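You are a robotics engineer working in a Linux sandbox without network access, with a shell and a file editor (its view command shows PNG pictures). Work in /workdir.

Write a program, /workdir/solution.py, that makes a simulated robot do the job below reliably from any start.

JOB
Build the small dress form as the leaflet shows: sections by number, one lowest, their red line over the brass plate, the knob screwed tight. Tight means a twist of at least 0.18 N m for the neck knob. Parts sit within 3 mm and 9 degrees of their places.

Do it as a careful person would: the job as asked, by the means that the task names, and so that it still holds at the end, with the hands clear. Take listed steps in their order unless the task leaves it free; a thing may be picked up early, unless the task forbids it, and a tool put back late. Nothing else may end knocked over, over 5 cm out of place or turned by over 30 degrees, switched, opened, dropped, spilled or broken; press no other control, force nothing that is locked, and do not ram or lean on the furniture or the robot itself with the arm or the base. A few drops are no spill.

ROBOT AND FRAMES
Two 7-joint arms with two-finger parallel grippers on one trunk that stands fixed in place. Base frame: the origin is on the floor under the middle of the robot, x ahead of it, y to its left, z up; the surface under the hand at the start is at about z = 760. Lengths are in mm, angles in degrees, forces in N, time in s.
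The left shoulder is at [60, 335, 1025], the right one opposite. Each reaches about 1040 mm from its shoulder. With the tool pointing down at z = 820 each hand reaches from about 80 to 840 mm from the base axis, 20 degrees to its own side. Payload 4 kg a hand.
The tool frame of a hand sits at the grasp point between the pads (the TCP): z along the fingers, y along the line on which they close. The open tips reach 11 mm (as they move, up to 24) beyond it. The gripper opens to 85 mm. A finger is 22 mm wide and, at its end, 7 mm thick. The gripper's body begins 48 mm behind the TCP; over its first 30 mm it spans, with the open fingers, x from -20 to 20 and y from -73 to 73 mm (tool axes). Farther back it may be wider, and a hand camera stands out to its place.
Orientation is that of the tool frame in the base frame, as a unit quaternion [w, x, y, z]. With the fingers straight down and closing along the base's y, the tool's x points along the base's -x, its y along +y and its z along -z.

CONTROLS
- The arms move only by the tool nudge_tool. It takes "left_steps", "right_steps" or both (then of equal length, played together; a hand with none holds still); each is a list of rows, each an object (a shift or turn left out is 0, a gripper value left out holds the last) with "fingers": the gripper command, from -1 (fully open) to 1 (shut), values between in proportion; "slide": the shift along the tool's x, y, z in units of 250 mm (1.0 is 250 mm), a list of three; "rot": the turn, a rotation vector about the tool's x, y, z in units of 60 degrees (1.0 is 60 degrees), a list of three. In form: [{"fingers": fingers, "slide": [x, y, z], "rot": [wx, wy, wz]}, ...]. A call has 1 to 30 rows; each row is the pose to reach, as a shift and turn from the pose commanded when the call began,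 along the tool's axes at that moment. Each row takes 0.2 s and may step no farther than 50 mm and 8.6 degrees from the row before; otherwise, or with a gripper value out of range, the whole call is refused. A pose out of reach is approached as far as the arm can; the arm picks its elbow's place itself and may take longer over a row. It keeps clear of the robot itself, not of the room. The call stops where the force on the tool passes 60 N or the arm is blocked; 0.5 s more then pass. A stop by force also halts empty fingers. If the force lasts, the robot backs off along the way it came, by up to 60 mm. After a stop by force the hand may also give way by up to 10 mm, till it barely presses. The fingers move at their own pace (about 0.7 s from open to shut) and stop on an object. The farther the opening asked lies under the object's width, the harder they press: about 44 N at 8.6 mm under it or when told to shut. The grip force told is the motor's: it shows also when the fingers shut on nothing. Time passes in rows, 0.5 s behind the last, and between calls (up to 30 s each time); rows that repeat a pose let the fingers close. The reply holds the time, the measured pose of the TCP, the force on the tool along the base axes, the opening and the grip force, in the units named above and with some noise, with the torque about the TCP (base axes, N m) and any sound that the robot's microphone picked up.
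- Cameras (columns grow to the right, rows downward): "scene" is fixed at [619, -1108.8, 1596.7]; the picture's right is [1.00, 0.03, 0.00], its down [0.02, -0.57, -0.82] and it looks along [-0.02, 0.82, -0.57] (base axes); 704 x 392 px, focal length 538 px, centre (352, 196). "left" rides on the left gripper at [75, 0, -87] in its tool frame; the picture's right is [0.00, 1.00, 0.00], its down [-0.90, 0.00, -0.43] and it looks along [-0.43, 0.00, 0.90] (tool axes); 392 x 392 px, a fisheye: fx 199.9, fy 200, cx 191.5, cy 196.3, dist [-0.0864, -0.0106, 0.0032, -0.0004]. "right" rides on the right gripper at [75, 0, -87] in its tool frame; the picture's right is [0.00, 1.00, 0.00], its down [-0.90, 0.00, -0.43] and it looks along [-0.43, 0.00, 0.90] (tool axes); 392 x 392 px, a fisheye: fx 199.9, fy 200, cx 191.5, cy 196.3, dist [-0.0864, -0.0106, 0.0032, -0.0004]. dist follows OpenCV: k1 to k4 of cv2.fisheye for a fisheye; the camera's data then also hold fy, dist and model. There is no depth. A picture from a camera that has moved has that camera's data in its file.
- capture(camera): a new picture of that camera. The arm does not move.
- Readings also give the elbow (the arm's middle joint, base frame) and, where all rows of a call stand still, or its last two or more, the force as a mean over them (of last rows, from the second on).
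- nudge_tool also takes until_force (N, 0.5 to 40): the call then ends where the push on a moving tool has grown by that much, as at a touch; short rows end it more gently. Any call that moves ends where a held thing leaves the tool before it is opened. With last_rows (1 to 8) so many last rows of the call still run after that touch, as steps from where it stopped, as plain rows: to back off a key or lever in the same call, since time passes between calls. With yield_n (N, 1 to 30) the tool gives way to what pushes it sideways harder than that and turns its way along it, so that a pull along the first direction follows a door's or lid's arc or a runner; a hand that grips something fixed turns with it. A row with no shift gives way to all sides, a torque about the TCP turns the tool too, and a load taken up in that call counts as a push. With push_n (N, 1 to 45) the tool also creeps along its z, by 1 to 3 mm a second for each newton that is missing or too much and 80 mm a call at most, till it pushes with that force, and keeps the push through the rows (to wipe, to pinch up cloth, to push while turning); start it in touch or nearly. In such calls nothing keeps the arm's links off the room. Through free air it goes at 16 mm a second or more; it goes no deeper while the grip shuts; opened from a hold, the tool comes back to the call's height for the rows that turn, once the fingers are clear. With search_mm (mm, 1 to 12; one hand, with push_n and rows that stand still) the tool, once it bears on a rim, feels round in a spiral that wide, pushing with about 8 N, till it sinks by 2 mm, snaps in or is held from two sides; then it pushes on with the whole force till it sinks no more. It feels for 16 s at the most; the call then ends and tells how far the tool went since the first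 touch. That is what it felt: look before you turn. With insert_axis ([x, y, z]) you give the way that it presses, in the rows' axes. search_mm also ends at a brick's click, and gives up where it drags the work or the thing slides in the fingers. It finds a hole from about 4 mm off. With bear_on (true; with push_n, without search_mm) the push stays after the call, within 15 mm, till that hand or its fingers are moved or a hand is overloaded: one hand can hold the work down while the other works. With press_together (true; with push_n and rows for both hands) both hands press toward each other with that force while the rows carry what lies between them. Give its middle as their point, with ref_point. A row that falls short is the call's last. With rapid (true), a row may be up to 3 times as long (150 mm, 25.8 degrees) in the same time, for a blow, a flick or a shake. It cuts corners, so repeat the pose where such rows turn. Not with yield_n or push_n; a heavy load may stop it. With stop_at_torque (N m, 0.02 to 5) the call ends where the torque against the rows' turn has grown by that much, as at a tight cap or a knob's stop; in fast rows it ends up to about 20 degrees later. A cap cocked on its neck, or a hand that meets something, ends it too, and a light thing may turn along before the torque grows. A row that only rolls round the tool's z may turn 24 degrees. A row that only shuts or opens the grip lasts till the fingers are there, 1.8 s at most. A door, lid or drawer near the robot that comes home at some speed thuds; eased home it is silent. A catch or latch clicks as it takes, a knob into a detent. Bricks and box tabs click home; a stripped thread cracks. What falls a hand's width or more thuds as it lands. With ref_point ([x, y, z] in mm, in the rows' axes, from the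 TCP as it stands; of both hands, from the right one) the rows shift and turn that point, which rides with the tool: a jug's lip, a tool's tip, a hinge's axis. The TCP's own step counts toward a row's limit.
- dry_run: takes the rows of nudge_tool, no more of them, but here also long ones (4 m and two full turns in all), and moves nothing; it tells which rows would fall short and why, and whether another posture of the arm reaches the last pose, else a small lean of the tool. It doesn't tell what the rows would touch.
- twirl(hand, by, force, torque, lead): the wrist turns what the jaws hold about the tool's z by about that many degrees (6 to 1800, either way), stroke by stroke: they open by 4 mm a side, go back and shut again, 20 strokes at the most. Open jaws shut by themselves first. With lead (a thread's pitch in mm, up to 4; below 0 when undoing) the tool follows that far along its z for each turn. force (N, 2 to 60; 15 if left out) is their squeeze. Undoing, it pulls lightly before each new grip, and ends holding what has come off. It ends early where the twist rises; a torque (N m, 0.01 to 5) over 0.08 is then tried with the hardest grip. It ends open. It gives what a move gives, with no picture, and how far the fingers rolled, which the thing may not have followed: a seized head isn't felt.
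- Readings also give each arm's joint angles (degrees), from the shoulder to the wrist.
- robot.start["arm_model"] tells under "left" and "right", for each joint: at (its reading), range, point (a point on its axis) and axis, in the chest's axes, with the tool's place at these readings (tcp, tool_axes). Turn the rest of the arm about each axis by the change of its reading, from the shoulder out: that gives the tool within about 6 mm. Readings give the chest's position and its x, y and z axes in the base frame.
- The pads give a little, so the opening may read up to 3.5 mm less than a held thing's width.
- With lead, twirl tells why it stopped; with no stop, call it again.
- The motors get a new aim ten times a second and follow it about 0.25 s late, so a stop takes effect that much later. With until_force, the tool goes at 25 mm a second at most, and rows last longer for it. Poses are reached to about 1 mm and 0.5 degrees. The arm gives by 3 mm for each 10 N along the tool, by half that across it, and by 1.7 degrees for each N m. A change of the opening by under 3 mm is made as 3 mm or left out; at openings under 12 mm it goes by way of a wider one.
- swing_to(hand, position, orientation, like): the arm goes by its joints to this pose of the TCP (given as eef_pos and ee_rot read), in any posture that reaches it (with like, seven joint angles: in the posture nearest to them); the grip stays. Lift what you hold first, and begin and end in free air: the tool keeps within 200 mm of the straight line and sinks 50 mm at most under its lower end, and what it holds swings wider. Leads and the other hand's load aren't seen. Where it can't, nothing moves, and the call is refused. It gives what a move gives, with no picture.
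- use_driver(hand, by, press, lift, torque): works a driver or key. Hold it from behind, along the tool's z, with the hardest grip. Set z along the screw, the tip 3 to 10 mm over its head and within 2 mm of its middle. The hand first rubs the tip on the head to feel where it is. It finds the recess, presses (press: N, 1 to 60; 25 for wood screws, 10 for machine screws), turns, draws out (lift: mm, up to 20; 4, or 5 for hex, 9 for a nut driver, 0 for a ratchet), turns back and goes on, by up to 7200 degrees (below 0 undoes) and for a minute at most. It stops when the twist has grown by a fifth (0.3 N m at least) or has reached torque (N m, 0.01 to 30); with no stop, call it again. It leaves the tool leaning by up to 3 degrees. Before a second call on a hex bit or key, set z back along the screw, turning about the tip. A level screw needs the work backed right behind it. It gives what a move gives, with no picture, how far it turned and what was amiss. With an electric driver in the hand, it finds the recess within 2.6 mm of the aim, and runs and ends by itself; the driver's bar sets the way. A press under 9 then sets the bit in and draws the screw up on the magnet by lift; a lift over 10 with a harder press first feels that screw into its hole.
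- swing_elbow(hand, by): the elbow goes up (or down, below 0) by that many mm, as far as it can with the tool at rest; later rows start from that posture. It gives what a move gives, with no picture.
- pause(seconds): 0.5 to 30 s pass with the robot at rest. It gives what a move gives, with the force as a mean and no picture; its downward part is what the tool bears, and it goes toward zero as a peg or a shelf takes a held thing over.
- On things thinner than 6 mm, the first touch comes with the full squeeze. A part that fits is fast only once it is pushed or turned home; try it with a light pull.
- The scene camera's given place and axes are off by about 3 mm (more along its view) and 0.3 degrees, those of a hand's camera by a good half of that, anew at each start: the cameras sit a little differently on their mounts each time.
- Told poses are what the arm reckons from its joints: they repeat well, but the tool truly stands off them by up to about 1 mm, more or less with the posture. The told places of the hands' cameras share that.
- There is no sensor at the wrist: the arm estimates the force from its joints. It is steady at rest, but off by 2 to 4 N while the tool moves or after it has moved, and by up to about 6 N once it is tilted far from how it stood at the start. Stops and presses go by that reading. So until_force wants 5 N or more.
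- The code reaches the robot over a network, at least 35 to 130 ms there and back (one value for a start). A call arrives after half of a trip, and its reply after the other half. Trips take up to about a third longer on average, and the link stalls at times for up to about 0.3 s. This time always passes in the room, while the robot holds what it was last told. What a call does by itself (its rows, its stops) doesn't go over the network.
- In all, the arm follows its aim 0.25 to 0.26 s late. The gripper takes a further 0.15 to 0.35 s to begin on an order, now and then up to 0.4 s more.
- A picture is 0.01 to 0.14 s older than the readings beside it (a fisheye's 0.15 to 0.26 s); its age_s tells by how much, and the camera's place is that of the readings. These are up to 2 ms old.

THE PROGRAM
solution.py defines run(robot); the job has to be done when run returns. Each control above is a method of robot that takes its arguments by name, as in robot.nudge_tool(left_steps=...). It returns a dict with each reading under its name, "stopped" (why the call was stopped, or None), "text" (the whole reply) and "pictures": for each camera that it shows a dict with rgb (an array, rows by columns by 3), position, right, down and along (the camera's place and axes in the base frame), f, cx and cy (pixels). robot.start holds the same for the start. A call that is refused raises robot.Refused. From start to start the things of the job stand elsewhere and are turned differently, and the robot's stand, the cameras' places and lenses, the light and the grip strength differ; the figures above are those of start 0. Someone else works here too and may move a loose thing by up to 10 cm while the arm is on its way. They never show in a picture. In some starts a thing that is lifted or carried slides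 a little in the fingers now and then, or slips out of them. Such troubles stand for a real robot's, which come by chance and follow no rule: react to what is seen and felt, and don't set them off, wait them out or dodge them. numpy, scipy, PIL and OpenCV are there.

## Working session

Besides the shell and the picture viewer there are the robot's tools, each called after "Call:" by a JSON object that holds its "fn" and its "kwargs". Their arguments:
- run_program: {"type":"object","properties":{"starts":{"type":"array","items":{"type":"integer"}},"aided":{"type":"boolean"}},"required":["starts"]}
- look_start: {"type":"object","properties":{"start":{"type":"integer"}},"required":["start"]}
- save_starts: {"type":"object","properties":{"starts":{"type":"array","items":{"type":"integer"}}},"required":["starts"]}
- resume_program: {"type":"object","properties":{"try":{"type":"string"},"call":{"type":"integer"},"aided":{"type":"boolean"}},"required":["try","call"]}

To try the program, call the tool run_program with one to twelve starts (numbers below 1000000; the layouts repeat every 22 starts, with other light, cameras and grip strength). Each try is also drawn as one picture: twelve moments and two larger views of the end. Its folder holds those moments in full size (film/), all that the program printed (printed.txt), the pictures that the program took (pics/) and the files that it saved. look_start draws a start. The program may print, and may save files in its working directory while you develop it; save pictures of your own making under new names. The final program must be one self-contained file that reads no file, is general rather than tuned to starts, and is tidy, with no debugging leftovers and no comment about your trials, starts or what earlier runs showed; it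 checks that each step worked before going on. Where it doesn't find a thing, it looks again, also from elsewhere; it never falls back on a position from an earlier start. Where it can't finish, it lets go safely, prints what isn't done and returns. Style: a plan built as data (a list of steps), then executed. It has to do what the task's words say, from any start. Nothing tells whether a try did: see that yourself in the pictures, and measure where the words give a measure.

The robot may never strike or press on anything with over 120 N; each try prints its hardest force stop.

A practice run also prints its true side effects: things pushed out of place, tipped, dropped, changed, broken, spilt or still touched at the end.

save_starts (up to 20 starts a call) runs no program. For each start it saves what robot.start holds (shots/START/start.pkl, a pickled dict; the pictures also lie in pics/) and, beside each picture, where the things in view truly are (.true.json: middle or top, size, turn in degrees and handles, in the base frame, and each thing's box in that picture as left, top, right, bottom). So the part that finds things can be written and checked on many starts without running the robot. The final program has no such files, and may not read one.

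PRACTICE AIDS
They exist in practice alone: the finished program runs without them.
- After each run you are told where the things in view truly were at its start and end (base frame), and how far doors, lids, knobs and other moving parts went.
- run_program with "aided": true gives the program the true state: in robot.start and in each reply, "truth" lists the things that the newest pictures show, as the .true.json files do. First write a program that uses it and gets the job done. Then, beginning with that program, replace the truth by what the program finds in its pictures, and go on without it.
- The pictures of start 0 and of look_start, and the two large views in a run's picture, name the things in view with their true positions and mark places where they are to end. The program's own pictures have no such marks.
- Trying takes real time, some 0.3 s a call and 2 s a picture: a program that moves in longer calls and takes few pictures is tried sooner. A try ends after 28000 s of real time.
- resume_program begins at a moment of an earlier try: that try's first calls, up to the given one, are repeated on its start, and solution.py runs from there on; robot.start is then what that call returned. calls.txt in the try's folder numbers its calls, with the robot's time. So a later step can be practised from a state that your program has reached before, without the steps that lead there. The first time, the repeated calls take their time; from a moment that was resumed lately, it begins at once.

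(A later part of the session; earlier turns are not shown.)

```bash
cd /workdir && cat src/a_base.py src/b_arm.py
```

```text
"""Builds the small dress form: pole, spacer, seven sections, neck and knob.

Lengths are in mm, angles in degrees, forces in N.  Poses are 4 x 4 matrices in the base frame.
"""
from collections import namedtuple
from functools import lru_cache
from itertools import product

import cv2
import numpy as np
from scipy import ndimage, optimize
from scipy.sparse.csgraph import dijkstra
from scipy.spatial import Delaunay
from scipy.spatial.transform import Rotation

# ---------------------------------------------------------------- the job and its things

Shape = namedtuple("Shape", "length width height")
SHAPES = {
    "foot": Shape(128, 128, 34), "block": Shape(90, 90, 34), "pole": Shape(246, 10, 10),
    "spacer": Shape(40, 40, 20), "hem": Shape(88, 57, 24), "hip": Shape(88, 58, 24),
    "belly": Shape(83, 54, 22), "waist": Shape(67, 46, 22), "rib": Shape(73, 51, 22),
    "bust": Shape(83, 56, 26), "shoulder": Shape(89, 49, 26), "neck": Shape(29, 29, 20),
    "knob": Shape(28, 28, 30), "leaflet": Shape(420, 193, 265),
}
SECTIONS = ("hem", "hip", "belly", "waist", "rib", "bust", "shoulder")
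STACK = ("spacer",) + SECTIONS + ("neck",)
ROUND = ("spacer", "neck")
BULGE = {"bust": 3.0}         # how far the middle of a part's outline is in front of its hole

TABLE = 760.0
SOCKET_TOP = TABLE + 34       # the foot's boss
POLE_MIDDLE = TABLE + 132     # of the pole when it is seated
COLLAR_TOP = TABLE + 38       # the stack begins here
STUD_TIP = TABLE + 255
COLLAR_AT = -96.0             # along the pole, from its middle
POLE_SLOPE = 2.7              # a lying pole is propped up by its collar
LEAFLET_LEAN = 135.0          # how far the board's top is behind its lower edge
SIDES = ("left", "right")
OTHER = dict(zip(SIDES, SIDES[::-1]))


class Trouble(Exception):
    """A step did not work."""


def seat_height(name):
    """Height of a part's underside in the finished form."""
    below = STACK[:STACK.index(name)] if name in STACK else STACK
    return COLLAR_TOP + sum(SHAPES[part].height for part in below)


# ---------------------------------------------------------------- poses

X, Y, Z = np.eye(3)


def turn(axis, degrees):
    """Rotation matrices about one unit axis by any array of angles."""
    a = np.radians(degrees)[..., None, None]
    k = np.cross(np.eye(3), axis)
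    return np.eye(3) + np.sin(a) * k + (1 - np.cos(a)) * (k @ k)


def frame(rotation, position):
    pose = np.zeros(np.shape(rotation)[:-2] + (4, 4))
    pose[..., :3, :3], pose[..., :3, 3], pose[..., 3, 3] = rotation, position, 1
    return pose


def shifted(pose, by):
    return frame(pose[:3, :3], pose[:3, 3] + by)


def swivelled(pose, degrees, about):
    """The pose turned about the vertical through a point."""
    spin = turn(Z, degrees)
    return frame(spin @ pose[:3, :3], about + spin @ (pose[:3, 3] - about))


def placed(pose, points):
    return points @ pose[..., :3, :3].swapaxes(-1, -2) + pose[..., None, :3, 3]


def direction(heading):
    return turn(Z, heading)[..., 0]


def heading_of(vector):
    return np.degrees(np.arctan2(vector[1], vector[0]))


def wrapped(angle, period=360):
    return (angle + period / 2) % period - period / 2


def leaning(heading, tilt):
    """Tool axes with the fingers leaning from straight down toward a heading, camera in front."""
    return turn(Z, heading) @ turn(Y, -tilt) @ np.diag([1.0, -1.0, -1.0])


def lean_of(pose):
    """Heading and tilt of a tool whose fingers close along a level line."""
    heading = heading_of(pose[:3, 1]) + 90
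    return heading, np.degrees(np.arctan2(pose[:3, 2] @ direction(heading), -pose[2, 2]))


def between(start, end, step, angle):
    """Poses along the straight way from start (left out) to end."""
    shift = end[:3, 3] - start[:3, 3]
    spin = Rotation.from_matrix(start[:3, :3].T @ end[:3, :3]).as_rotvec()
    count = int(np.ceil(max(np.linalg.norm(shift) / step, np.degrees(np.linalg.norm(spin)) / angle, 1)))
    share = np.arange(1, count + 1)[:, None] / count
    return frame(start[:3, :3] @ Rotation.from_rotvec(share * spin).as_matrix(), start[:3, 3] + share * shift)


def traced(poses, step, angle):
    """The first pose, and poses along straight ways through the others."""
    legs = [between(a, b, step, angle) for a, b in zip(poses, poses[1:])]
    return np.concatenate([poses[0][None]] + legs)


def lying_pose(name, place):
    """Pose of a thing at a place (x, y, yaw) on the table; these may be arrays.

    A part's origin is the middle of its underside, with its red line toward -y.
    The pole's origin is its middle, with z toward its stud, which is also where its yaw points.
    """
    x, y, yaw = place
    origin = np.multiply.outer(x, X) + np.multiply.outer(y, Y) + TABLE * Z
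    if name == "pole":
        return frame(turn(Z, yaw) @ turn(Y, 90 + POLE_SLOPE), origin + 10.5 * Z)
    return frame(turn(Z, yaw), origin)


def place_of(name, pose):
    return np.append(pose[:2, 3], heading_of(pose[:3, 2 if name == "pole" else 0]))


# ---------------------------------------------------------------- shapes to keep apart

def solid(x, y, yaw, length, width, top, rounding=None, slope=0.0):
    """An upright prism with rounded corners that stands on the table; its top may rise across its width."""
    radius = width / 2 if rounding is None else rounding
    return (x, y, *direction(yaw)[:2], length / 2 - radius, width / 2 - radius, radius, top, slope)


def solids_of(name, place):
    x, y, yaw = place
    length, width, height = SHAPES[name]
    along, across = direction(yaw), direction(yaw + 90)
    if name == "foot":
        return [solid(x, y, 0, length, width, TABLE + 20), solid(x, y, 0, 44, 44, SOCKET_TOP)]
    if name == "pole":
        collar = place[:2] + COLLAR_AT * along[:2]
        return [solid(x, y, yaw, length, 14, TABLE + 21), solid(*collar, yaw + 90, 30, 6, TABLE + 30)]
    if name == "leaflet":
        face = place[:2] - (width - LEAFLET_LEAN) / 2 * across[:2]
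        return [solid(*face, yaw, length + 10, LEAFLET_LEAN + 6, TABLE + height / 2 + 8, 5, height / LEAFLET_LEAN),
                solid(*(face + width / 2 * across[:2]), yaw, length + 10, width - LEAFLET_LEAN, TABLE + height + 10, 5)]
    return [solid(x, y, yaw, length, width, TABLE + height, 3 if name == "block" else None)]


def clearance(points, solids):
    """Distance of each point from the nearest solid."""
    least = np.full(points.shape[:-1], 1e3)
    for x, y, cos, sin, half_x, half_y, radius, top, slope in solids:
        low = points[..., 2] < top + slope * half_y + 100
        dx, dy, z = (points[low] - (x, y, 0)).T
        across = cos * dy - sin * dx
        u, v = np.abs(cos * dx + sin * dy) - half_x, np.abs(across) - half_y
        side = np.hypot(np.maximum(u, 0), np.maximum(v, 0)) + np.minimum(np.maximum(u, v), 0) - radius
        over = np.maximum((z - top - slope * across) / np.hypot(1, slope), z - top - slope * (half_y + radius))
        least[low] = np.minimum(least[low], np.maximum(side, over))
    return least


def box_points(*spans, spacing=16):
    """Points on the faces of a box."""
    axes = [np.linspace(low, high, int(np.ceil(abs(high - low) / spacing)) + 1) for low, high in spans]
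    grid = np.stack(np.meshgrid(*axes, indexing="ij"), -1)
    outer = np.ones(grid.shape[:3], bool)
    outer[1:-1, 1:-1, 1:-1] = False
    return grid[outer]


def ring_points(length, width, levels, count=14):
    ring = direction(np.arange(count) * 360 / count) * (length / 2, width / 2, 0)
    return np.concatenate([ring + level * Z for level in levels])


def tip_reach(gap):
    """How far the finger tips reach beyond the TCP."""
    return np.interp(gap, (0, 25, 40, 55, 70, 85), (23.9, 23.8, 22.4, 20, 16.3, 11))


@lru_cache(maxsize=None)
def hand_points(gap):
    """Points on the hand with this opening, in the tool frame."""
    tip, pad = tip_reach(gap), gap / 2
    finger = np.concatenate([
        box_points((-11, 11), (pad, pad + 7.5), (tip - 24, tip), spacing=12),
        box_points((-14, 14), (pad, pad + 22), (tip - 56, tip - 36), spacing=28),
        box_points((-20, 20), (20, min(pad + 42, 73)), (-78, -48), spacing=30)])
    return np.concatenate([
        finger, finger * (1, -1, 1),
        ring_points(92, 92, (-90, -125, -160, -200, -240)),
        box_points((-60, -40), (-16, 16), (-115, -80), spacing=20),
        box_points((63, 95), (-14, 14), (-118, -80), spacing=20),
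        box_points((55, 80), (-45, 45), (-165, -137), spacing=30)])


def part_points(name):
    """Points on a part, in its own frame."""
    length, width, height = SHAPES[name]
    if name == "pole":
        return np.concatenate([ring_points(12, 12, np.linspace(-length / 2, length / 2, 14), 4),
                               ring_points(30, 30, [COLLAR_AT], 8)])
    return ring_points(length, width, (0, height))


# ---------------------------------------------------------------- arm kinematics

class Arm:
    """Kinematics of one arm, from the model that the robot gives."""

    LINK_RADIUS = 50
    LEVERS = np.radians([750, 800, 500, 620, 300, 320, 120])    # hand travel for one degree of each joint

    def __init__(self, model, chest):
        self.points, self.axes = np.array(model["point"]) + chest, np.array(model["axis"])
        self.axes /= np.linalg.norm(self.axes, axis=1, keepdims=True)
        self.at, self.limits = np.array(model["at"]), np.array(model["range"])
        self.tool = frame(Rotation.from_matrix(np.transpose(model["tool_axes"])).as_matrix(), model["tcp"] + chest)
        self.shoulder = np.append(self.points[0, :2], self.points[1, 2])
        chain = np.vstack([self.points[[1, 3, 5]], self.tool[:3, 3]])
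        self.lengths = np.linalg.norm(np.diff(chain, axis=0), axis=1)
        self.signs, rotation = np.ones(7), np.eye(3)
        for i, axis in enumerate((Z, Y, Z, Y, Z, Y, Z)):
            self.signs[i] = np.sign(rotation @ axis @ self.axes[i])
            rotation = rotation @ turn(axis, self.signs[i] * self.at[i])
        self.flange = rotation.T @ self.tool[:3, :3]

    def forward(self, joints):
        """Tool poses, joint points and joint axes for rows of joint angles."""
        moved = np.broadcast_to(np.eye(4), (len(joints), 4, 4))
        points, axes = [], []
        for point, axis, angle in zip(self.points, self.axes, (joints - self.at).T):
            points.append(moved[:, :3, :3] @ point + moved[:, :3, 3])
            axes.append(moved[:, :3, :3] @ axis)
            spin = turn(axis, angle)
            moved = moved @ frame(spin, point - spin @ point)
        return moved @ self.tool, np.stack(points, 1), np.stack(axes, 1)

    def link_points(self, joints):
        """Tool poses, and points along the middle of the links."""
        tool, points, _ = self.forward(joints)
        shoulder, elbow, wrist = points[:, 1], points[:, 3], points[:, 5]
        upper = [shoulder + share * (elbow - shoulder) for share in (0.5, 0.67, 0.83)]
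        lower = [elbow + share * (wrist - elbow) for share in np.linspace(0, 1, 7)]
        return tool, np.stack(upper + lower + [wrist + 50 * tool[:, :3, 2]], 1)

    def approach(self, joints, pose):
        """One least-motion step toward a pose, as the robot takes it.  Also tells the miss before it."""
        tool, points, axes = self.forward(joints)
        jacobian = np.concatenate([np.cross(axes, tool[:, None, :3, 3] - points) / 1000, axes], 2)
        spin = (pose[:3, :3] @ tool[:, :3, :3].swapaxes(1, 2))
        spin = (spin - spin.swapaxes(1, 2))[:, (2, 0, 1), (1, 2, 0)] / 2
        miss = np.concatenate([(pose[:3, 3] - tool[:, :3, 3]) / 1000, spin], 1)
        weights = np.linalg.solve(jacobian.swapaxes(1, 2) @ jacobian + 1e-5 * np.eye(6), miss[..., None])
        return joints + np.degrees(jacobian @ weights)[..., 0], 1000 * np.linalg.norm(miss, axis=1)

    def follow(self, joints, poses):
        """Joint angles (pose by posture by joint) along the poses, and which postures get through."""
        track, through = [], np.ones(len(joints), bool)
        for pose in poses:
            for _ in range(3):
                joints, miss = self.approach(joints, pose)
            through &= (miss < 2) & (self.room(joints).min(1) > 7)
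            track.append(joints)
        return np.array(track), through

    def room(self, joints):
        return np.minimum(joints - self.limits[:, 0], self.limits[:, 1] - joints)

    def reaches(self, poses):
        """Whether the wrist can be where each of the poses needs it."""
        wrists = poses[:, :3, 3] - self.lengths[2] * poses[:, :3, 2]
        distance = np.linalg.norm(wrists - self.shoulder, axis=1)
        return 260 < distance.min() and distance.max() < self.lengths[:2].sum() - 7

    def postures(self, pose):
        """Joint angles that come close to a pose, with the elbow up at several swivels."""
        upper, fore, hand = self.lengths
        wrist = pose[:3, 3] - hand * pose[:3, 2] - self.shoulder
        distance = np.linalg.norm(wrist)
        along = wrist / distance
        up = Z - along[2] * along
        up /= np.linalg.norm(up)
        out = np.cross(up, along) * np.sign(self.shoulder[1])
        foot = (upper ** 2 - fore ** 2 + distance ** 2) / (2 * distance)
        swivel = np.radians(np.arange(-36, 73, 12))[:, None]
        elbow = foot * along + np.sqrt(upper ** 2 - foot ** 2) * (np.cos(swivel) * up + np.sin(swivel) * out)

        def aim(vectors, sign):
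            first = np.degrees(np.arctan2(sign * vectors[:, 1], sign * vectors[:, 0]))
            second = sign * np.degrees(np.arccos(np.clip(vectors[:, 2], -1, 1)))
            return first, second, turn(Z, first) @ turn(Y, second)

        found = []
        for shoulder_sign, wrist_sign in product((1, -1), repeat=2):
            q1, q2, arm = aim(elbow / upper, shoulder_sign)
            q3, q4, bend = aim(np.einsum("nji,nj->ni", arm, (wrist - elbow) / fore), 1)
            rest = (arm @ bend).swapaxes(1, 2) @ pose[:3, :3] @ self.flange.T
            q5, q6, _ = aim(rest[:, :, 2], wrist_sign)
            q7 = np.degrees(np.arctan2(wrist_sign * rest[:, 2, 1], -wrist_sign * rest[:, 2, 0]))
            found.append(np.stack([q1, q2, q3, q4, q5, q6, q7], 1) * self.signs)
        found = np.concatenate(found)
        return found[(self.room(found).min(1) > 5) & (np.abs(found[:, [0, 2]]).max(1) < 115)]

    def strain(self, joints):
        """Cost of a posture, in seconds of travel that are worth spending to avoid it."""
        near_limit = np.clip(1 - self.room(joints) / (40, 30, 40, 15, 40, 30, 30), 0, None)
        straight = np.clip(1 - np.abs(joints[..., [3, 5]]) / (35, 22), 0, None)
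        twisted = joints[..., [0, 2, 4]] / (60, 50, 110)
        return 6 * (near_limit ** 2).sum(-1) + (straight ** 2) @ (12, 3) + (twisted ** 2).sum(-1)


def swing_time(start, end):
    return np.abs(start - end).max(-1) / 19
```

```bash
cd /workdir && cat src/c_plan.py
```

```text
# ---------------------------------------------------------------- planning

Grasp = namedtuple("Grasp", "pose held width opening final")    # held: the part's pose in the tool frame
Visit = namedtuple("Visit", "poses entry exit cost")            # straight moves, and the postures that allow them
Move = namedtuple("Move", "kind name side grasp pick target place cost")

HOVER = 70              # height of the hand over a grasp, before and after it
THREADING_TILT = 55     # leaves a part's hole free of the gripper and its camera
KNOB_TILT = 25
SPARE_OPENING = 18
TWIST_ALLOWANCE = 6.5   # tightening the knob takes the pole clockwise through its play in the socket
PARK = (320, 520, 1120)
CAMERA = np.array([75.0, 0, -87])       # in the tool frame


def low_hand(point, heading, tilt, gap):
    """Tool pose with upright pads whose middle is over a point and whose lowest corner is as high as it."""
    sin, cos = np.sin(np.radians(tilt)), np.cos(np.radians(tilt))
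    return frame(leaning(heading, tilt),
                 point - 12 * sin * direction(heading) + (tip_reach(gap) * cos + 11 * abs(sin)) * Z)


def grasps(name, place, for_dragging=False):
    """Ways to take a thing from the table.  Those called final also serve to mount it."""
    x, y, yaw = place
    width, pose = SHAPES[name].width, lying_pose(name, place)
    if for_dragging:
        ways = [(*way, False) for way in product((-68, -119, 95), (0, 180), (0, 25, 45))]
        ways += [(COLLAR_AT, *way, False) for way in product((90, -90), (30, 45))]
    elif name == "pole":
        ways = [(*way, way[0] == -10) for way in product((-10, -42, 22), (0, 180), (0, -20, 20, 35, 50))]
    elif name == "knob":
        ways = [(0, *way, way[1] == KNOB_TILT) for way in product(range(0, 360, 20), (KNOB_TILT, 0, 45))]
    else:
        offsets = (0, 180) if name in SECTIONS else range(0, 360, 20)
        ways = [(0, *way, way[1] == THREADING_TILT) for way in product(offsets, (THREADING_TILT, 0, 25, 42))]
    for along, offset, tilt, final in ways:
        point = np.array([x, y, TABLE + (22 if along == COLLAR_AT else 2.5)])
        point += turn(Z, yaw) @ (along, -BULGE.get(name, 0), 0)
        tool = low_hand(point, yaw + offset, tilt, width)
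        on_collar = name == "pole" and clearance(placed(tool, hand_points(width)), solids_of(name, place)[1:]).min() < 4
        if along == COLLAR_AT or not on_collar:
            gap = 4 if along == COLLAR_AT else width
            yield Grasp(tool, np.linalg.inv(tool) @ pose, gap, gap + SPARE_OPENING, final)


class Planner:
    """Finds grasps, postures and ways among the things on the table."""

    def __init__(self, start):
        chest = np.array(start["chest position"], float)
        self.arms = {side: Arm(start["arm_model"][side], chest) for side in SIDES}
        self.places = {}        # name: (x, y, yaw) of what lies on the table
        self.built = []         # what is on the foot
        self.known_table = []   # points where something has stood
        self.bracing = {}       # side: solids round an arm that holds the foot down
        self.unknown = [solid(1000, 0, 0, 850, 1800, TABLE + SHAPES["leaflet"].height, 5)]    # till the leaflet is found
        self.random = np.random.default_rng(0)

    def solids(self, side=None, without=()):
        """What has to be kept clear of; for an arm, that includes the other arm, parked or bracing."""
        solids = [solid(0, 0, 0, 140, 140, 2000)] + ([] if "leaflet" in self.places else self.unknown)
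        if side:
            sign = -np.sign(self.arms[side].shoulder[1])
            solids.append(solid(60, sign * 330, 0, 130, 130, 2000))
            solids += self.bracing.get(OTHER[side], [solid(190, sign * 470, sign * 30, 520, 200, 2000)])
        for name, place in self.places.items():
            if name not in without:
                solids += solids_of(name, place)
        if self.built and "form" not in without:
            x, y, yaw = self.places["foot"]
            solids.append(solid(x, y, 0, 14, 14, STUD_TIP))
            for name in self.built[1:]:
                length, width, height = SHAPES[name]
                solids.append(solid(x, y, yaw, length, width, seat_height(name) + height))
        return solids

    def visit(self, side, poses, opening, without=(), joints=None):
        """The postures in which the hand can go straight through these poses, or None."""
        arm, way = self.arms[side], traced(poses, 30, 10)
        if not arm.reaches(way):
            return None
        hand = placed(way, hand_points(opening))
        if hand[..., 2].min() < TABLE + 0.5 or clearance(hand, self.solids(side, without)).min() < 4:
            return None
        joints = arm.postures(way[0]) if joints is None else joints[None]
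        if not len(joints):
            return None
        track, good = arm.follow(joints, way)
        links = arm.link_points(track.reshape(-1, 7))[1].reshape(*track.shape[:2], -1, 3)
        free = np.minimum(clearance(links, self.solids(side)), links[..., 2] - TABLE)
        good &= free.min((0, 2)) > arm.LINK_RADIUS + 25
        if not good.any():
            return None
        return Visit(poses, track[0, good], track[-1, good], arm.strain(track[:, good]).max(0))

    def freedom(self, side, joints, points, solids):
        """For each posture, how far the links and the points (tool frame) are from the table and the solids."""
        arm = self.arms[side]
        tool, links = arm.link_points(joints)
        hand = placed(tool, points)
        return np.minimum(np.minimum(clearance(hand, solids), hand[..., 2] - TABLE - 20).min(1),
                          np.minimum(clearance(links, solids), links[..., 2] - TABLE).min(1) - arm.LINK_RADIUS)

    def glide(self, side, joints, start, onward, points):
        """Poses that carry a load, as low and as level as may be, to the first of the onward poses; or None."""
        arm, solids = self.arms[side], self.solids(side)
        first, last = start[:3, 3], onward[0][:3, 3]
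        (heading, tilt), (last_heading, last_tilt) = lean_of(start), lean_of(onward[0])
        spin, rise = wrapped(last_heading - heading), (last[2] - first[2]) * Z
        gates = [last - 100 * direction(last_heading + angle) for angle in (0, -50, 50, -100, 100)] if rise[2] > 90 else []
        gates.sort(key=lambda gate: np.linalg.norm(gate - first))
        routes = [([first, gate - rise, gate, last], 1) for gate in gates] + [([first, last], 1)]
        routes += [([first, first + rise + lift * Z, last + lift * Z, last], 2) for lift in (0, 60)]
        for (corners, turned_at), angle in product(routes, (spin, spin - 360 * np.sign(spin))):
            poses = []
            for i, (a, b) in enumerate(zip(corners, corners[1:]), 1):
                turning = max(abs(angle), abs(last_tilt - tilt)) * (i == turned_at)
                for share in np.linspace(0, 1, int(max(np.linalg.norm(b - a) / 30, turning / 5.5)) + 2)[1:]:
                    done = np.clip(i - turned_at + share, 0, 1)
                    poses.append(frame(leaning(heading + done * angle, tilt + done * (last_tilt - tilt)), a + share * (b - a)))
            whole = np.concatenate([poses, traced(onward, 30, 10)])
            if not arm.reaches(whole):
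                continue
            track, through = arm.follow(joints[None], whole)
            track = track[:, 0]
            if through[0] and arm.room(track).min() > 12 and np.abs(np.diff(track, axis=0)).max() < 22:
                free = self.freedom(side, track[:len(poses)], points, solids)
                links = self.freedom(side, track, np.array([[0, 0, -150.0]]), solids)
                if free.min() > min(18, free[-1] - 2) and links.min() > 20:
                    return np.array(poses)
        return None

    def way(self, side, start, end, points):
        """Joint angles to swing through so that the links and the points (tool frame) stay clear, or None."""
        arm, solids = self.arms[side], self.solids(side)

        def free(joints):
            return self.freedom(side, joints, points, solids)

        def passable(a, b):
            joints = np.linspace(a, b, int(np.abs(a - b) @ arm.LEVERS / 35) + 2)
            from_ends = np.abs(joints[:, None] - ends) @ arm.LEVERS
            needed = np.minimum(35, (at_ends - 3 + 0.1 * from_ends).min(1))
            return (free(joints) >= needed).all()

        def tightened(chain):
            for _, i in product(range(3), range(1, len(chain) - 1)):
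                for share in (0.6, 0.25):
                    node = chain[i] + share * ((chain[i - 1] + chain[i + 1]) / 2 - chain[i])
                    if passable(chain[i - 1], node) and passable(node, chain[i + 1]):
                        chain[i] = node
                        break
            return list(chain[1:])

        ends = np.array([start, end])
        at_ends = np.minimum(free(ends), 35)
        if passable(start, end):
            return [end]
        raised = [arm.follow(joints[None], between(pose, shifted(pose, 320 * Z), 40, 10))[0][1::2, 0]
                  for joints, pose in zip(ends, arm.forward(ends)[0])]
        for spread in (12, 25, 50):
            nodes = start + self.random.random((150, 1)) * (end - start) + self.random.normal(0, spread, (150, 7))
            nodes = np.concatenate(raised + [nodes])
            nodes = nodes[(free(nodes) > 40) & (arm.room(nodes).min(1) > 10)]
            nodes = np.concatenate([ends, nodes[:55]])
            cost = swing_time(nodes[:, None], nodes) + 1 + 0.1 * np.add.outer(*[arm.strain(nodes)] * 2)
            checked = set()
            for _ in range(120):
                toward_end = dijkstra(cost, indices=1, return_predecessors=True)[1]
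                if toward_end[0] < 0:
                    break
                chain = [0]
                while chain[-1] != 1:
                    chain.append(toward_end[chain[-1]])
                for a, b in zip(chain, chain[1:]):
                    if (a, b) not in checked and not passable(nodes[a], nodes[b]):
                        cost[a, b] = cost[b, a] = 0
                        break
                    checked.add((a, b))
                else:
                    return tightened(nodes[chain])
        return None

    def lookouts(self, point, distance, turned, sides):
        """Each arm and visit from which its camera looks down on a point."""
        for side, swivel, tilt in product(sides, (turned, turned - 35, turned + 35), (15, 30, 45, 60)):
            axes = leaning(heading_of(point - self.arms[side].shoulder) + swivel, tilt)
            pose = frame(axes, point - axes @ (distance * turn(Y, -14) @ Z + CAMERA))
            visit = self.visit(side, [pose], 85)
            if visit and clearance(placed(pose, hand_points(85)), self.solids(side)).min() > 35:
                yield side, visit._replace(cost=visit.cost + tilt / 4)

    def table_visit(self, side, name, tool, opening, joints=None):
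        above = shifted(tool, HOVER * Z)
        return self.visit(side, [above, tool, above], opening, [name], joints)

    def picks(self, name, place, final=False, for_dragging=False):
        """Each arm, grasp and visit with which the part can be picked up from this place."""
        for side, grasp in product(SIDES, grasps(name, place, for_dragging)):
            pick = (grasp.final or not final) and self.table_visit(side, name, grasp.pose, grasp.opening)
            if pick:
                yield side, grasp, pick

    def mountings(self, side, name, grasp):
        """The part's poses on the form that this grasp can bring it to, each with the hand's visit."""
        x, y, yaw = self.places["foot"]
        release = np.linalg.inv(grasp.held)
        if name == "knob":
            yaws = [heading_of((x, y) - self.arms[side].shoulder[:2]) - heading_of(release[:3, 0])]
        else:
            yaws = [yaw] if name in SECTIONS else yaw + np.arange(4) * 90
        for yaw in yaws:
            target = frame(turn(Z, yaw), (x, y, POLE_MIDDLE if name == "pole" else seat_height(name)))
            tool = target @ release
            above = shifted(tool, (STUD_TIP + 35 - target[2, 3]) * Z)
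            if name == "pole":
                if not -0.65 < tool[2, 2] < 0.1:
                    continue
                poses = [shifted(tool, HOVER * Z), tool, shifted(tool, -HOVER * tool[:3, 2])]
            elif name == "knob":
                poses = [above, tool] + [swivelled(tool, angle, target[:3, 3]) for angle in (25, 50, 0, -25, -50)]
            else:
                poses = [above, tool] + [swivelled(pose, TWIST_ALLOWANCE, target[:3, 3]) for pose in (tool, above)]
            visit = self.visit(side, poses, grasp.opening, without=["form", name])
            if visit:
                yield target, visit

    def braces(self, side):
        """Visits that set the tips of a hand's shut fingers on the flank of the foot."""
        middle = np.append(self.places["foot"][:2], TABLE + 12)
        for swivel, tilt in product(range(-75, 76, 25), (56, 64)):
            heading = heading_of(middle - self.arms[side].shoulder) + swivel
            tool = low_hand(middle - 51 * direction(heading), heading, tilt, 0)
            poses = [shifted(tool, 50 * Z - 80 * direction(heading)), shifted(tool, 12 * Z), tool]
            visit = self.visit(side, poses, 0, without=["foot", "form"])
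            if visit:
                yield visit

    def arm_solids(self, side, joints):
        """Solids that enclose an arm in this posture."""
        (tool,), (links,) = self.arms[side].link_points(joints[None])
        hand = placed(tool, np.outer((-70, -140, -210), Z))
        return [solid(x, y, 0, 2 * radius, 2 * radius, z + radius + extra)
                for points, radius, extra in ((links, Arm.LINK_RADIUS, 0), (hand, 70, 25)) for x, y, z in points]

    @staticmethod
    def joined(kind, name, side, grasp, pick, target, place, joints):
        """The move, with that posture for picking which suits the placing best."""
        cost = (swing_time(joints[side], pick.entry) + pick.cost)[:, None] + place.cost \
            + swing_time(pick.exit[:, None], place.entry)
        best = [cost.min(1).argmin()]
        pick = Visit(pick.poses, pick.entry[best], pick.exit[best], pick.cost[best])
        return Move(kind, name, side, grasp, pick, target, place, cost.min())

    def mounting_moves(self, name, place, joints):
        for side, grasp, pick in self.picks(name, place, final=True):
            for target, visit in self.mountings(side, name, grasp):
                yield self.joined("mount", name, side, grasp, pick, target, visit, joints)

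    def awkwardness(self, xy, yaw):
        """How far a place is from lying at a handy distance and in line with an arm."""
        offsets = [xy - arm.shoulder[:2] for arm in self.arms.values()]
        return min(abs(np.linalg.norm(offset) - 620) / 60 + abs(wrapped(yaw - heading_of(offset), 180)) / 30
                   for offset in offsets)

    def free_spots(self, name, away_from):
        """Places on the table, between the things, with room for this part; the handiest first."""
        table, solids = Delaunay(self.known_table), self.solids(without=[name])
        grid = np.stack(np.meshgrid(np.arange(300, 800, 35.0), np.arange(-450, 450, 35.0)), -1).reshape(-1, 2)
        grid = grid[table.find_simplex(grid) >= 0]
        if away_from:
            grid = grid[np.linalg.norm(grid - self.places[away_from][:2], axis=1) > 200]
        spots = []
        for yaw in range(0, 360, 30):
            outlines = np.array([placed(lying_pose(name, (*xy, yaw)), part_points(name)) for xy in grid])
            for xy, outline, free in zip(grid, outlines, clearance(outlines, solids).min(1)):
                if free < 22 or name == "pole" and (table.find_simplex(outline[:, :2]) < 0).any():
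                    continue
                far = np.linalg.norm(xy - self.places[name][:2]) / 250
                spots.append((self.awkwardness(xy, yaw) + far - min(free, 70) / 25, *xy, yaw))
        return [np.array(spot[1:]) for spot in sorted(spots)]

    def staging_moves(self, name, joints, away_from=None):
        """Moves that lay the part down where it can be taken for mounting."""
        picks = list(self.picks(name, self.places[name]))
        off_middle = [np.linalg.norm((grasp.pose[:2, 3] - self.places[name][:2])) for _, grasp, _ in picks]
        picks = [picks[i] for i in np.argsort(off_middle)[:8]]
        moves, useful = [], 0
        for spot in self.free_spots(name, away_from)[:300] if picks else ():
            target = lying_pose(name, spot)
            later = min((move.cost for move in self.mounting_moves(name, spot, joints)), default=None)
            count = len(moves)
            for side, grasp, pick in picks if later else ():
                visit = self.table_visit(side, name, target @ np.linalg.inv(grasp.held), grasp.opening)
                if visit:
                    move = self.joined("stage", name, side, grasp, pick, target, visit, joints)
                    moves.append(move._replace(cost=move.cost + later + np.linalg.norm(grasp.held[:2, 3]) / 8))
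            useful += len(moves) > count
            if useful == 6:
                break
        return moves

    def drags(self, side, tool):
        """Free ways over the table for the pole in this hand, as tool poses with the place reached; the best first."""
        place, solids, points = self.places["pole"], self.solids(without=["pole"]), part_points("pole")
        held = np.linalg.inv(tool) @ lying_pose("pole", place)
        least = min(clearance(placed(tool @ held, points), solids).min() - 1, 5)
        outward = direction(place[2]) * np.sign((tool[:2, 3] - place[:2]) @ direction(place[2])[:2])
        inward = heading_of(self.arms[side].shoulder - tool[:3, 3])
        lifted, found = shifted(tool, 5 * Z), []
        for pull, swerve, length, angle in product((0, 30, 60), range(-90, 91, 30), (50, 100, 150), range(-48, 49, 16)):
            pulled = shifted(lifted, pull * outward)
            end = shifted(swivelled(pulled, angle, pulled[:3, 3]), length * direction(inward + swerve))
            poles = traced([lifted, pulled, end], 10, 3) @ held
            free = clearance(placed(poles, points), solids).min(1)
            if free.min() > least and free[-1] > 15:
                reached = np.append(poles[-1, :2, 3], place[2] + angle)
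                cost = self.awkwardness(reached[:2], reached[2]) + (pull + length) / 100 - min(free[3:].min(), 20) / 8
                found.append((cost, [lifted, pulled, end, shifted(end, -5 * Z)], reached))
        return sorted(found, key=lambda drag: drag[0])

    def dragging_moves(self, joints):
        """Moves that draw a pole, which cannot be taken by its middle, to a place where it can."""
        for side, grasp, pick in self.picks("pole", self.places["pole"], for_dragging=True):
            for cost, poses, place in self.drags(side, grasp.pose)[:40]:
                way = [pick.poses[0], grasp.pose, *poses, shifted(poses[-1], HOVER * Z)]
                visit = self.visit(side, way, grasp.opening, without=["pole"])
                if visit and any(self.picks("pole", place)):
                    cost = 5 * cost + (swing_time(joints[side], visit.entry) + visit.cost).min()
                    yield Move("drag", "pole", side, grasp, visit, lying_pose("pole", place), None, cost)
                    break

    def own_moves(self, name, joints, direct):
        moves = list(self.mounting_moves(name, self.places[name], joints)) if direct else []
        moves = moves or self.staging_moves(name, joints)
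        if not moves and name == "pole":
            moves = list(self.dragging_moves(joints))
        return moves

    def clearing_moves(self, name, joints):
        """Moves that take another part out of this one's way."""
        distances = {other: np.linalg.norm(place[:2] - self.places[name][:2]) for other, place in self.places.items()
                     if other != name and other in STACK + ("knob",)}
        for other in sorted(distances, key=distances.get)[:4]:
            place = self.places.pop(other)
            helps = self.own_moves(name, joints, True)
            self.places[other] = place
            moves = helps and self.staging_moves(other, joints, away_from=name)
            if moves:
                return moves
        return []

    def moves(self, name, joints, direct=True):
        """What can be done next for this part: mounting it, else moving it, else moving a neighbour."""
        return self.own_moves(name, joints, direct) or self.clearing_moves(name, joints)
```

```bash
cd /workdir && cat src/d_hand.py src/f_eyes.py
```

```text
# ---------------------------------------------------------------- one hand of the robot

class Hand:
    """Moves one arm and keeps its latest readings."""

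    def __init__(self, robot, side, planner, readings):
        self.robot, self.side, self.planner, self.readings = robot, side, planner, readings
        self.arm = planner.arms[side]
        self.aim = self.pose        # the pose last commanded
        self.load = np.zeros((0, 3))
        self.parked = False

    @property
    def pose(self):
        w, x, y, z = self.readings[self.side + "_ee_rot"]
        return frame(Rotation.from_quat((x, y, z, w)).as_matrix(), self.readings[self.side + "_eef_pos"])

    @property
    def joints(self):
        return np.array(self.readings[self.side + "_joint angles"], float)

    @property
    def gap(self):
        return self.readings[self.side + "_finger_gap"]

    @property
    def force(self):
        return np.array(self.readings[self.side + "_wrist_force"], float)

    @property
    def torque(self):
        return np.array(self.readings[self.side + "_ft_torque"], float)

    def miss(self, pose):
        return np.linalg.norm(self.pose[:3, 3] - pose[:3, 3])

    def call(self, control, **arguments):
        reply = getattr(self.robot, control)(**arguments)
        self.readings.update(reply)
        return reply

    def picture(self):
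        return self.call("capture", camera=self.side)["pictures"][self.side]

    def through(self, poses, opening=None, **options):
        """Goes through poses, one row each.  Returns why it was stopped, or None."""
        stopped = None
        while len(poses) and not stopped:
            batch, poses = poses[:30], poses[30:]
            steps = np.linalg.inv(self.aim) @ batch
            turns = Rotation.from_matrix(steps[:, :3, :3]).as_rotvec(degrees=True)
            rows = [{"slide": (step[:3, 3] / 250).tolist(), "rot": (spin / 60).tolist()}
                    for step, spin in zip(steps, turns)]
            if opening is not None:
                rows[0]["fingers"] = float(np.clip(1 - opening / 42.6, -1, 1))
            stopped = self.call("nudge_tool", **{self.side + "_steps": rows}, **options)["stopped"]
            arrived = self.miss(batch[-1]) < 8
            self.aim = batch[-1] if arrived and not stopped and "push_n" not in options else self.pose
        return stopped

    def go(self, pose, step=30, angle=7, **options):
        """Goes straight to a pose."""
        return self.through(between(self.aim, pose, step, angle), **options)

    def pass_freely(self, poses, opening=None):
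        """Goes through poses where nothing should be in the way."""
        stopped = self.through(poses, opening)
        if not stopped and 2 < self.miss(poses[-1]) < 20:
            self.aim = self.pose
            stopped = self.go(poses[-1])
        if stopped or self.miss(poses[-1]) > 4:
            raise Trouble(f"the {self.side} hand did not arrive: {stopped}")

    def go_freely(self, pose, step=30, opening=None):
        self.pass_freely(between(self.aim, pose, step, 7), opening)

    def feel(self, pose, force=7, step=5):
        """Goes slowly toward a pose till it touches something.  Tells whether it did."""
        return bool(self.go(pose, step, until_force=force)) or self.miss(pose) > 3

    def grip(self, opening):
        self.through(np.array([self.aim] * 2), opening)

    def swing(self, joints, pose=None):
        """Goes by the joints to a posture, in pieces whose arcs the robot accepts."""
        track = np.linspace(self.joints, joints, 9)
        arc = self.arm.forward(track)[0]
        pose = arc[-1] if pose is None else pose
        bulge = np.linalg.norm(arc[:, :3, 3] - np.linspace(arc[0, :3, 3], arc[-1, :3, 3], 9), axis=1).max()
        sag = min(arc[0, 2, 3], arc[-1, 2, 3]) - arc[:, 2, 3].min()
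        if bulge < 130 and sag < 30:
            x, y, z, w = Rotation.from_matrix(pose[:3, :3]).as_quat().tolist()
            try:
                stopped = self.call("swing_to", hand=self.side, position=pose[:3, 3].tolist(),
                                    orientation=[w, x, y, z], like=joints.tolist())["stopped"]
            except self.robot.Refused:
                if np.abs(track[-1] - track[0]).max() < 20:
                    return self.go_freely(pose)
            else:
                self.aim = self.pose if stopped else pose
                if stopped:
                    raise Trouble(f"the {self.side} arm was stopped: {stopped}")
                return
        self.swing(track[4])
        self.swing(joints, pose)

    def travel(self, visit):
        """Goes round everything to the first pose of a visit."""
        self.parked = False
        points = np.concatenate([hand_points(int(self.gap)), self.load])
        poses = self.planner.glide(self.side, self.joints, self.aim, visit.poses, points) if len(self.load) else None
        if poses is not None:
            return self.pass_freely(poses)
        for i in np.argsort(swing_time(self.joints, visit.entry) + visit.cost)[:4]:
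            way = self.planner.way(self.side, self.joints, visit.entry[i], points)
            if way:
                for joints in way[:-1]:
                    self.swing(joints)
                return self.swing(way[-1], visit.poses[0])
        raise Trouble(f"no free way for the {self.side} arm")

    def park(self):
        if not self.parked:
            sign = np.sign(self.arm.shoulder[1])
            pose = frame(leaning(20 * sign, 0), np.multiply(PARK, (1, sign, 1)))
            self.travel(self.planner.visit(self.side, [pose], 85))
            self.parked = True


class Hands(dict):
    """Both hands.  One works at a time, while the other is parked."""

    def __init__(self, robot, planner):
        readings = dict(robot.start)
        super().__init__({side: Hand(robot, side, planner, readings) for side in SIDES})

    @property
    def joints(self):
        return {side: hand.joints for side, hand in self.items()}

    def change_cost(self, side):
        return 5 * sum(not hand.parked for hand in self.values() if hand.side != side)

    def effort(self, side, visit):
        return (swing_time(self[side].joints, visit.entry) + visit.cost).min() + self.change_cost(side)

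    def ready(self, side):
        for hand in self.values():
            if hand.side != side:
                hand.park()
        return self[side]

    def lift(self):
        for hand in self.values():
            if hand.pose[2, 3] < PARK[2] - 30:
                hand.go_freely(shifted(hand.aim, (PARK[2] - 20 - hand.aim[2, 3]) * Z))
# ---------------------------------------------------------------- keeping track of the things

SURVEY = [(400, 320), (640, 320), (880, 320), (880, 80), (640, 80), (400, 80),
          (400, -160), (640, -160), (880, -160), (880, -400), (640, -400), (400, -400)]
CROSSWISE = [((520, -120), -110), ((520, -120), 110), ((520, 120), -110), ((520, 120), 110)]   # bring out a camera's error
OVERVIEW = [(780, -250), (780, 250), (600, 0), (900, 0)]
LOOSE = ("foot", "block", "pole") + STACK + ("knob",)
SYMMETRY = {"spacer": 90, "neck": 90, "block": 90, "knob": 1e-3}


class Eyes:
    """Finds the things with the cameras and keeps the planner's places up to date."""

    def __init__(self, robot, planner, hands):
        self.robot, self.planner, self.hands = robot, planner, hands
        self.places = planner.places
        self.mounts = {camera: np.zeros(6) for camera in SIDES + ("scene",)}

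    def view(self, hand, picture=None):
        view = View(hand.side, picture or hand.picture(), self.mounts[hand.side])
        view.hide_gripper(hand.pose, hand.gap)
        return view

    def masked(self, view):
        """The view without the leaflet's pictures and without the form."""
        board = leaflet_board(box_points((-215, 215), (-152, 152), (0, 0), spacing=40))
        view.hide(placed(lying_pose("leaflet", self.places["leaflet"]), board))
        if self.planner.built:
            foot = lying_pose("foot", self.places["foot"])
            view.hide(placed(foot, ring_points(132, 132, (0, 12))))
            view.hide(placed(foot, ring_points(16, 16, (0, STUD_TIP - TABLE))))
            for name in self.planner.built[1:]:
                view.hide(placed(shifted(foot, (seat_height(name) - TABLE) * Z), part_points(name)))
        return view

    def look_at(self, xy, distance=280, turned=0, sides=SIDES):
        """A view of a spot on the table from above, or None if no camera gets there."""
        options = self.planner.lookouts(np.append(xy, TABLE + 23), distance, turned, sides)
        side, visit = min(options, default=(None, None), key=lambda option: self.hands.effort(*option))
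        if side is None:
            return None
        hand = self.hands.ready(side)
        hand.travel(visit)
        return self.view(hand)

    def survey(self):
        """Finds the leaflet from high up, then everything else from closer."""
        start = self.robot.start["pictures"]
        scene = View("scene", start["scene"], self.mounts["scene"])
        views = [self.view(self.hands[side], start[side]) for side in SIDES]
        self.hands.lift()
        for count, xy in enumerate(OVERVIEW, 1):
            views += filter(None, [self.look_at(xy, 450)])
            if count >= 2:
                place, score = find_leaflet(views + [scene])
                if score > 0.24:
                    break
        else:
            raise Trouble("the leaflet was not found")
        self.places["leaflet"] = place
        for xy in SURVEY:
            if clearance(np.array([[*xy, TABLE]]), solids_of("leaflet", place)) > -40:
                views += filter(None, [self.look_at(xy)])
        for side, (xy, turned) in product(sorted(SIDES, key=self.hands.change_cost), CROSSWISE):
            views += filter(None, [self.look_at(xy, turned=turned, sides=[side])])
        self.places["leaflet"], _ = climbed(place_scores(views, "leaflet", cues_of("leaflet")[1:2]), place, (3, 3, 1))
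        views = [self.masked(view) for view in views]
        groups = settled([sighting for view in views for sighting in sightings_in(view)])
        calibrate(list(groups.values()), self.mounts)
        for name, (best, *_) in groups.items():
            chosen = sharpest(views, name, best.place, 3)
            self.places[name] = squared(chosen, name, fitted(chosen, name, best.place, (1, 1, 2))[0])
        place, score = find_pole(views)
        if score > 0.55:
            self.places["pole"] = place
        for name in LOOSE:
            if name not in self.places:
                self.search(name)
        self.planner.known_table = [place[:2] for place in self.places.values()]

    def note(self, name, place):
        """Takes a new place for a thing, and forgets whatever was thought to lie there."""
        if name in self.places:
            old = self.places[name][2]
            place = np.append(place[:2], old + wrapped(place[2] - old, SYMMETRY.get(name, 360)))
        for other in LOOSE[3:]:
            if other in self.places and clearance(np.append(self.places[other][:2], TABLE)[None], solids_of(name, place)) < 0:
                del self.places[other]
        self.places[name] = place

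    def notice(self, view, wanted):
        """Brings the places up to date from a close view.  Tells whether it shows the wanted thing."""
        view, seen = self.masked(view), False
        fixed = self.planner.built + ["foot"] if self.planner.built else []
        for name, (best, *_) in settled([one for one in sightings_in(view) if one.name not in fixed]).items():
            shift = np.linalg.norm(best.place[:2] - self.places[name][:2]) if name in self.places else 100
            if best.weight > (0.6 if shift < 6 else 0.25) and shift < 140 and (name == wanted or best.score > 0.8):
                self.note(name, squared([view], name, best.place))
                seen |= name == wanted
        if wanted == "pole":
            place, score = find_pole([view])
            seen = score > 0.63
            if "pole" in self.places:       # with its collar hidden, only the last place tells which way it points
                near, near_score = pole_near([view], self.places["pole"], 9)
                if near_score > max(0.55, score - 0.12):
                    place, seen = near, True
            if seen:
                self.note("pole", place)
        return seen

    def search(self, name, near=None):
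        """Looks for a thing, first where it was last, then all over the table from several sides."""
        spots = np.array(SURVEY, float)
        if near is not None:
            spots = np.vstack([near, spots[np.argsort(np.linalg.norm(spots - near, axis=1))]])
        for offset, turned in (((0, 0), 0), ((110, -110), 50)):
            for xy in spots + offset:
                view = self.look_at(xy, turned=turned)
                if view and self.notice(view, name):
                    return
        raise Trouble(f"the {name} was not found")

    def find_foot(self):
        """Finds the foot anew, from two sides, since the form may hide much of it."""
        place = self.places["foot"]
        views = list(filter(None, [self.look_at(place[:2] + (-70, side), 380) for side in (-190, 190)]))
        if views:
            scores = place_scores(views, "foot", cues_of("foot")[1:])
            starts = place + grid_points(*[np.arange(-112, 113, 4)] * 2, 0)
            starts = starts[scores(starts).argmax()] + np.outer(np.arange(-180, 180, 6), Z)
            found, score = climbed(scores, starts[scores(starts).argmax()], (2, 2, 3))
            if score > 0.3 and np.linalg.norm(found[:2] - place[:2]) > 6:
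                self.note("foot", found)

    def in_hand(self, hand, name, held):
        """The pose in the tool frame of the part in the hand, corrected for any slide between the pads."""
        view, pose = self.view(hand), hand.pose @ held
        view.hide(placed(pose, grid_points((-6, 6), (-6, 6), 0)))
        shift, score = shift_seen(view, cues_of(name), pose)
        if score < 0.35:
            raise Trouble(f"the {name} does not lie right in the hand")
        across = hand.pose[:3, 1]
        return np.linalg.inv(hand.pose) @ shifted(pose, shift - (shift @ across) * across)
```

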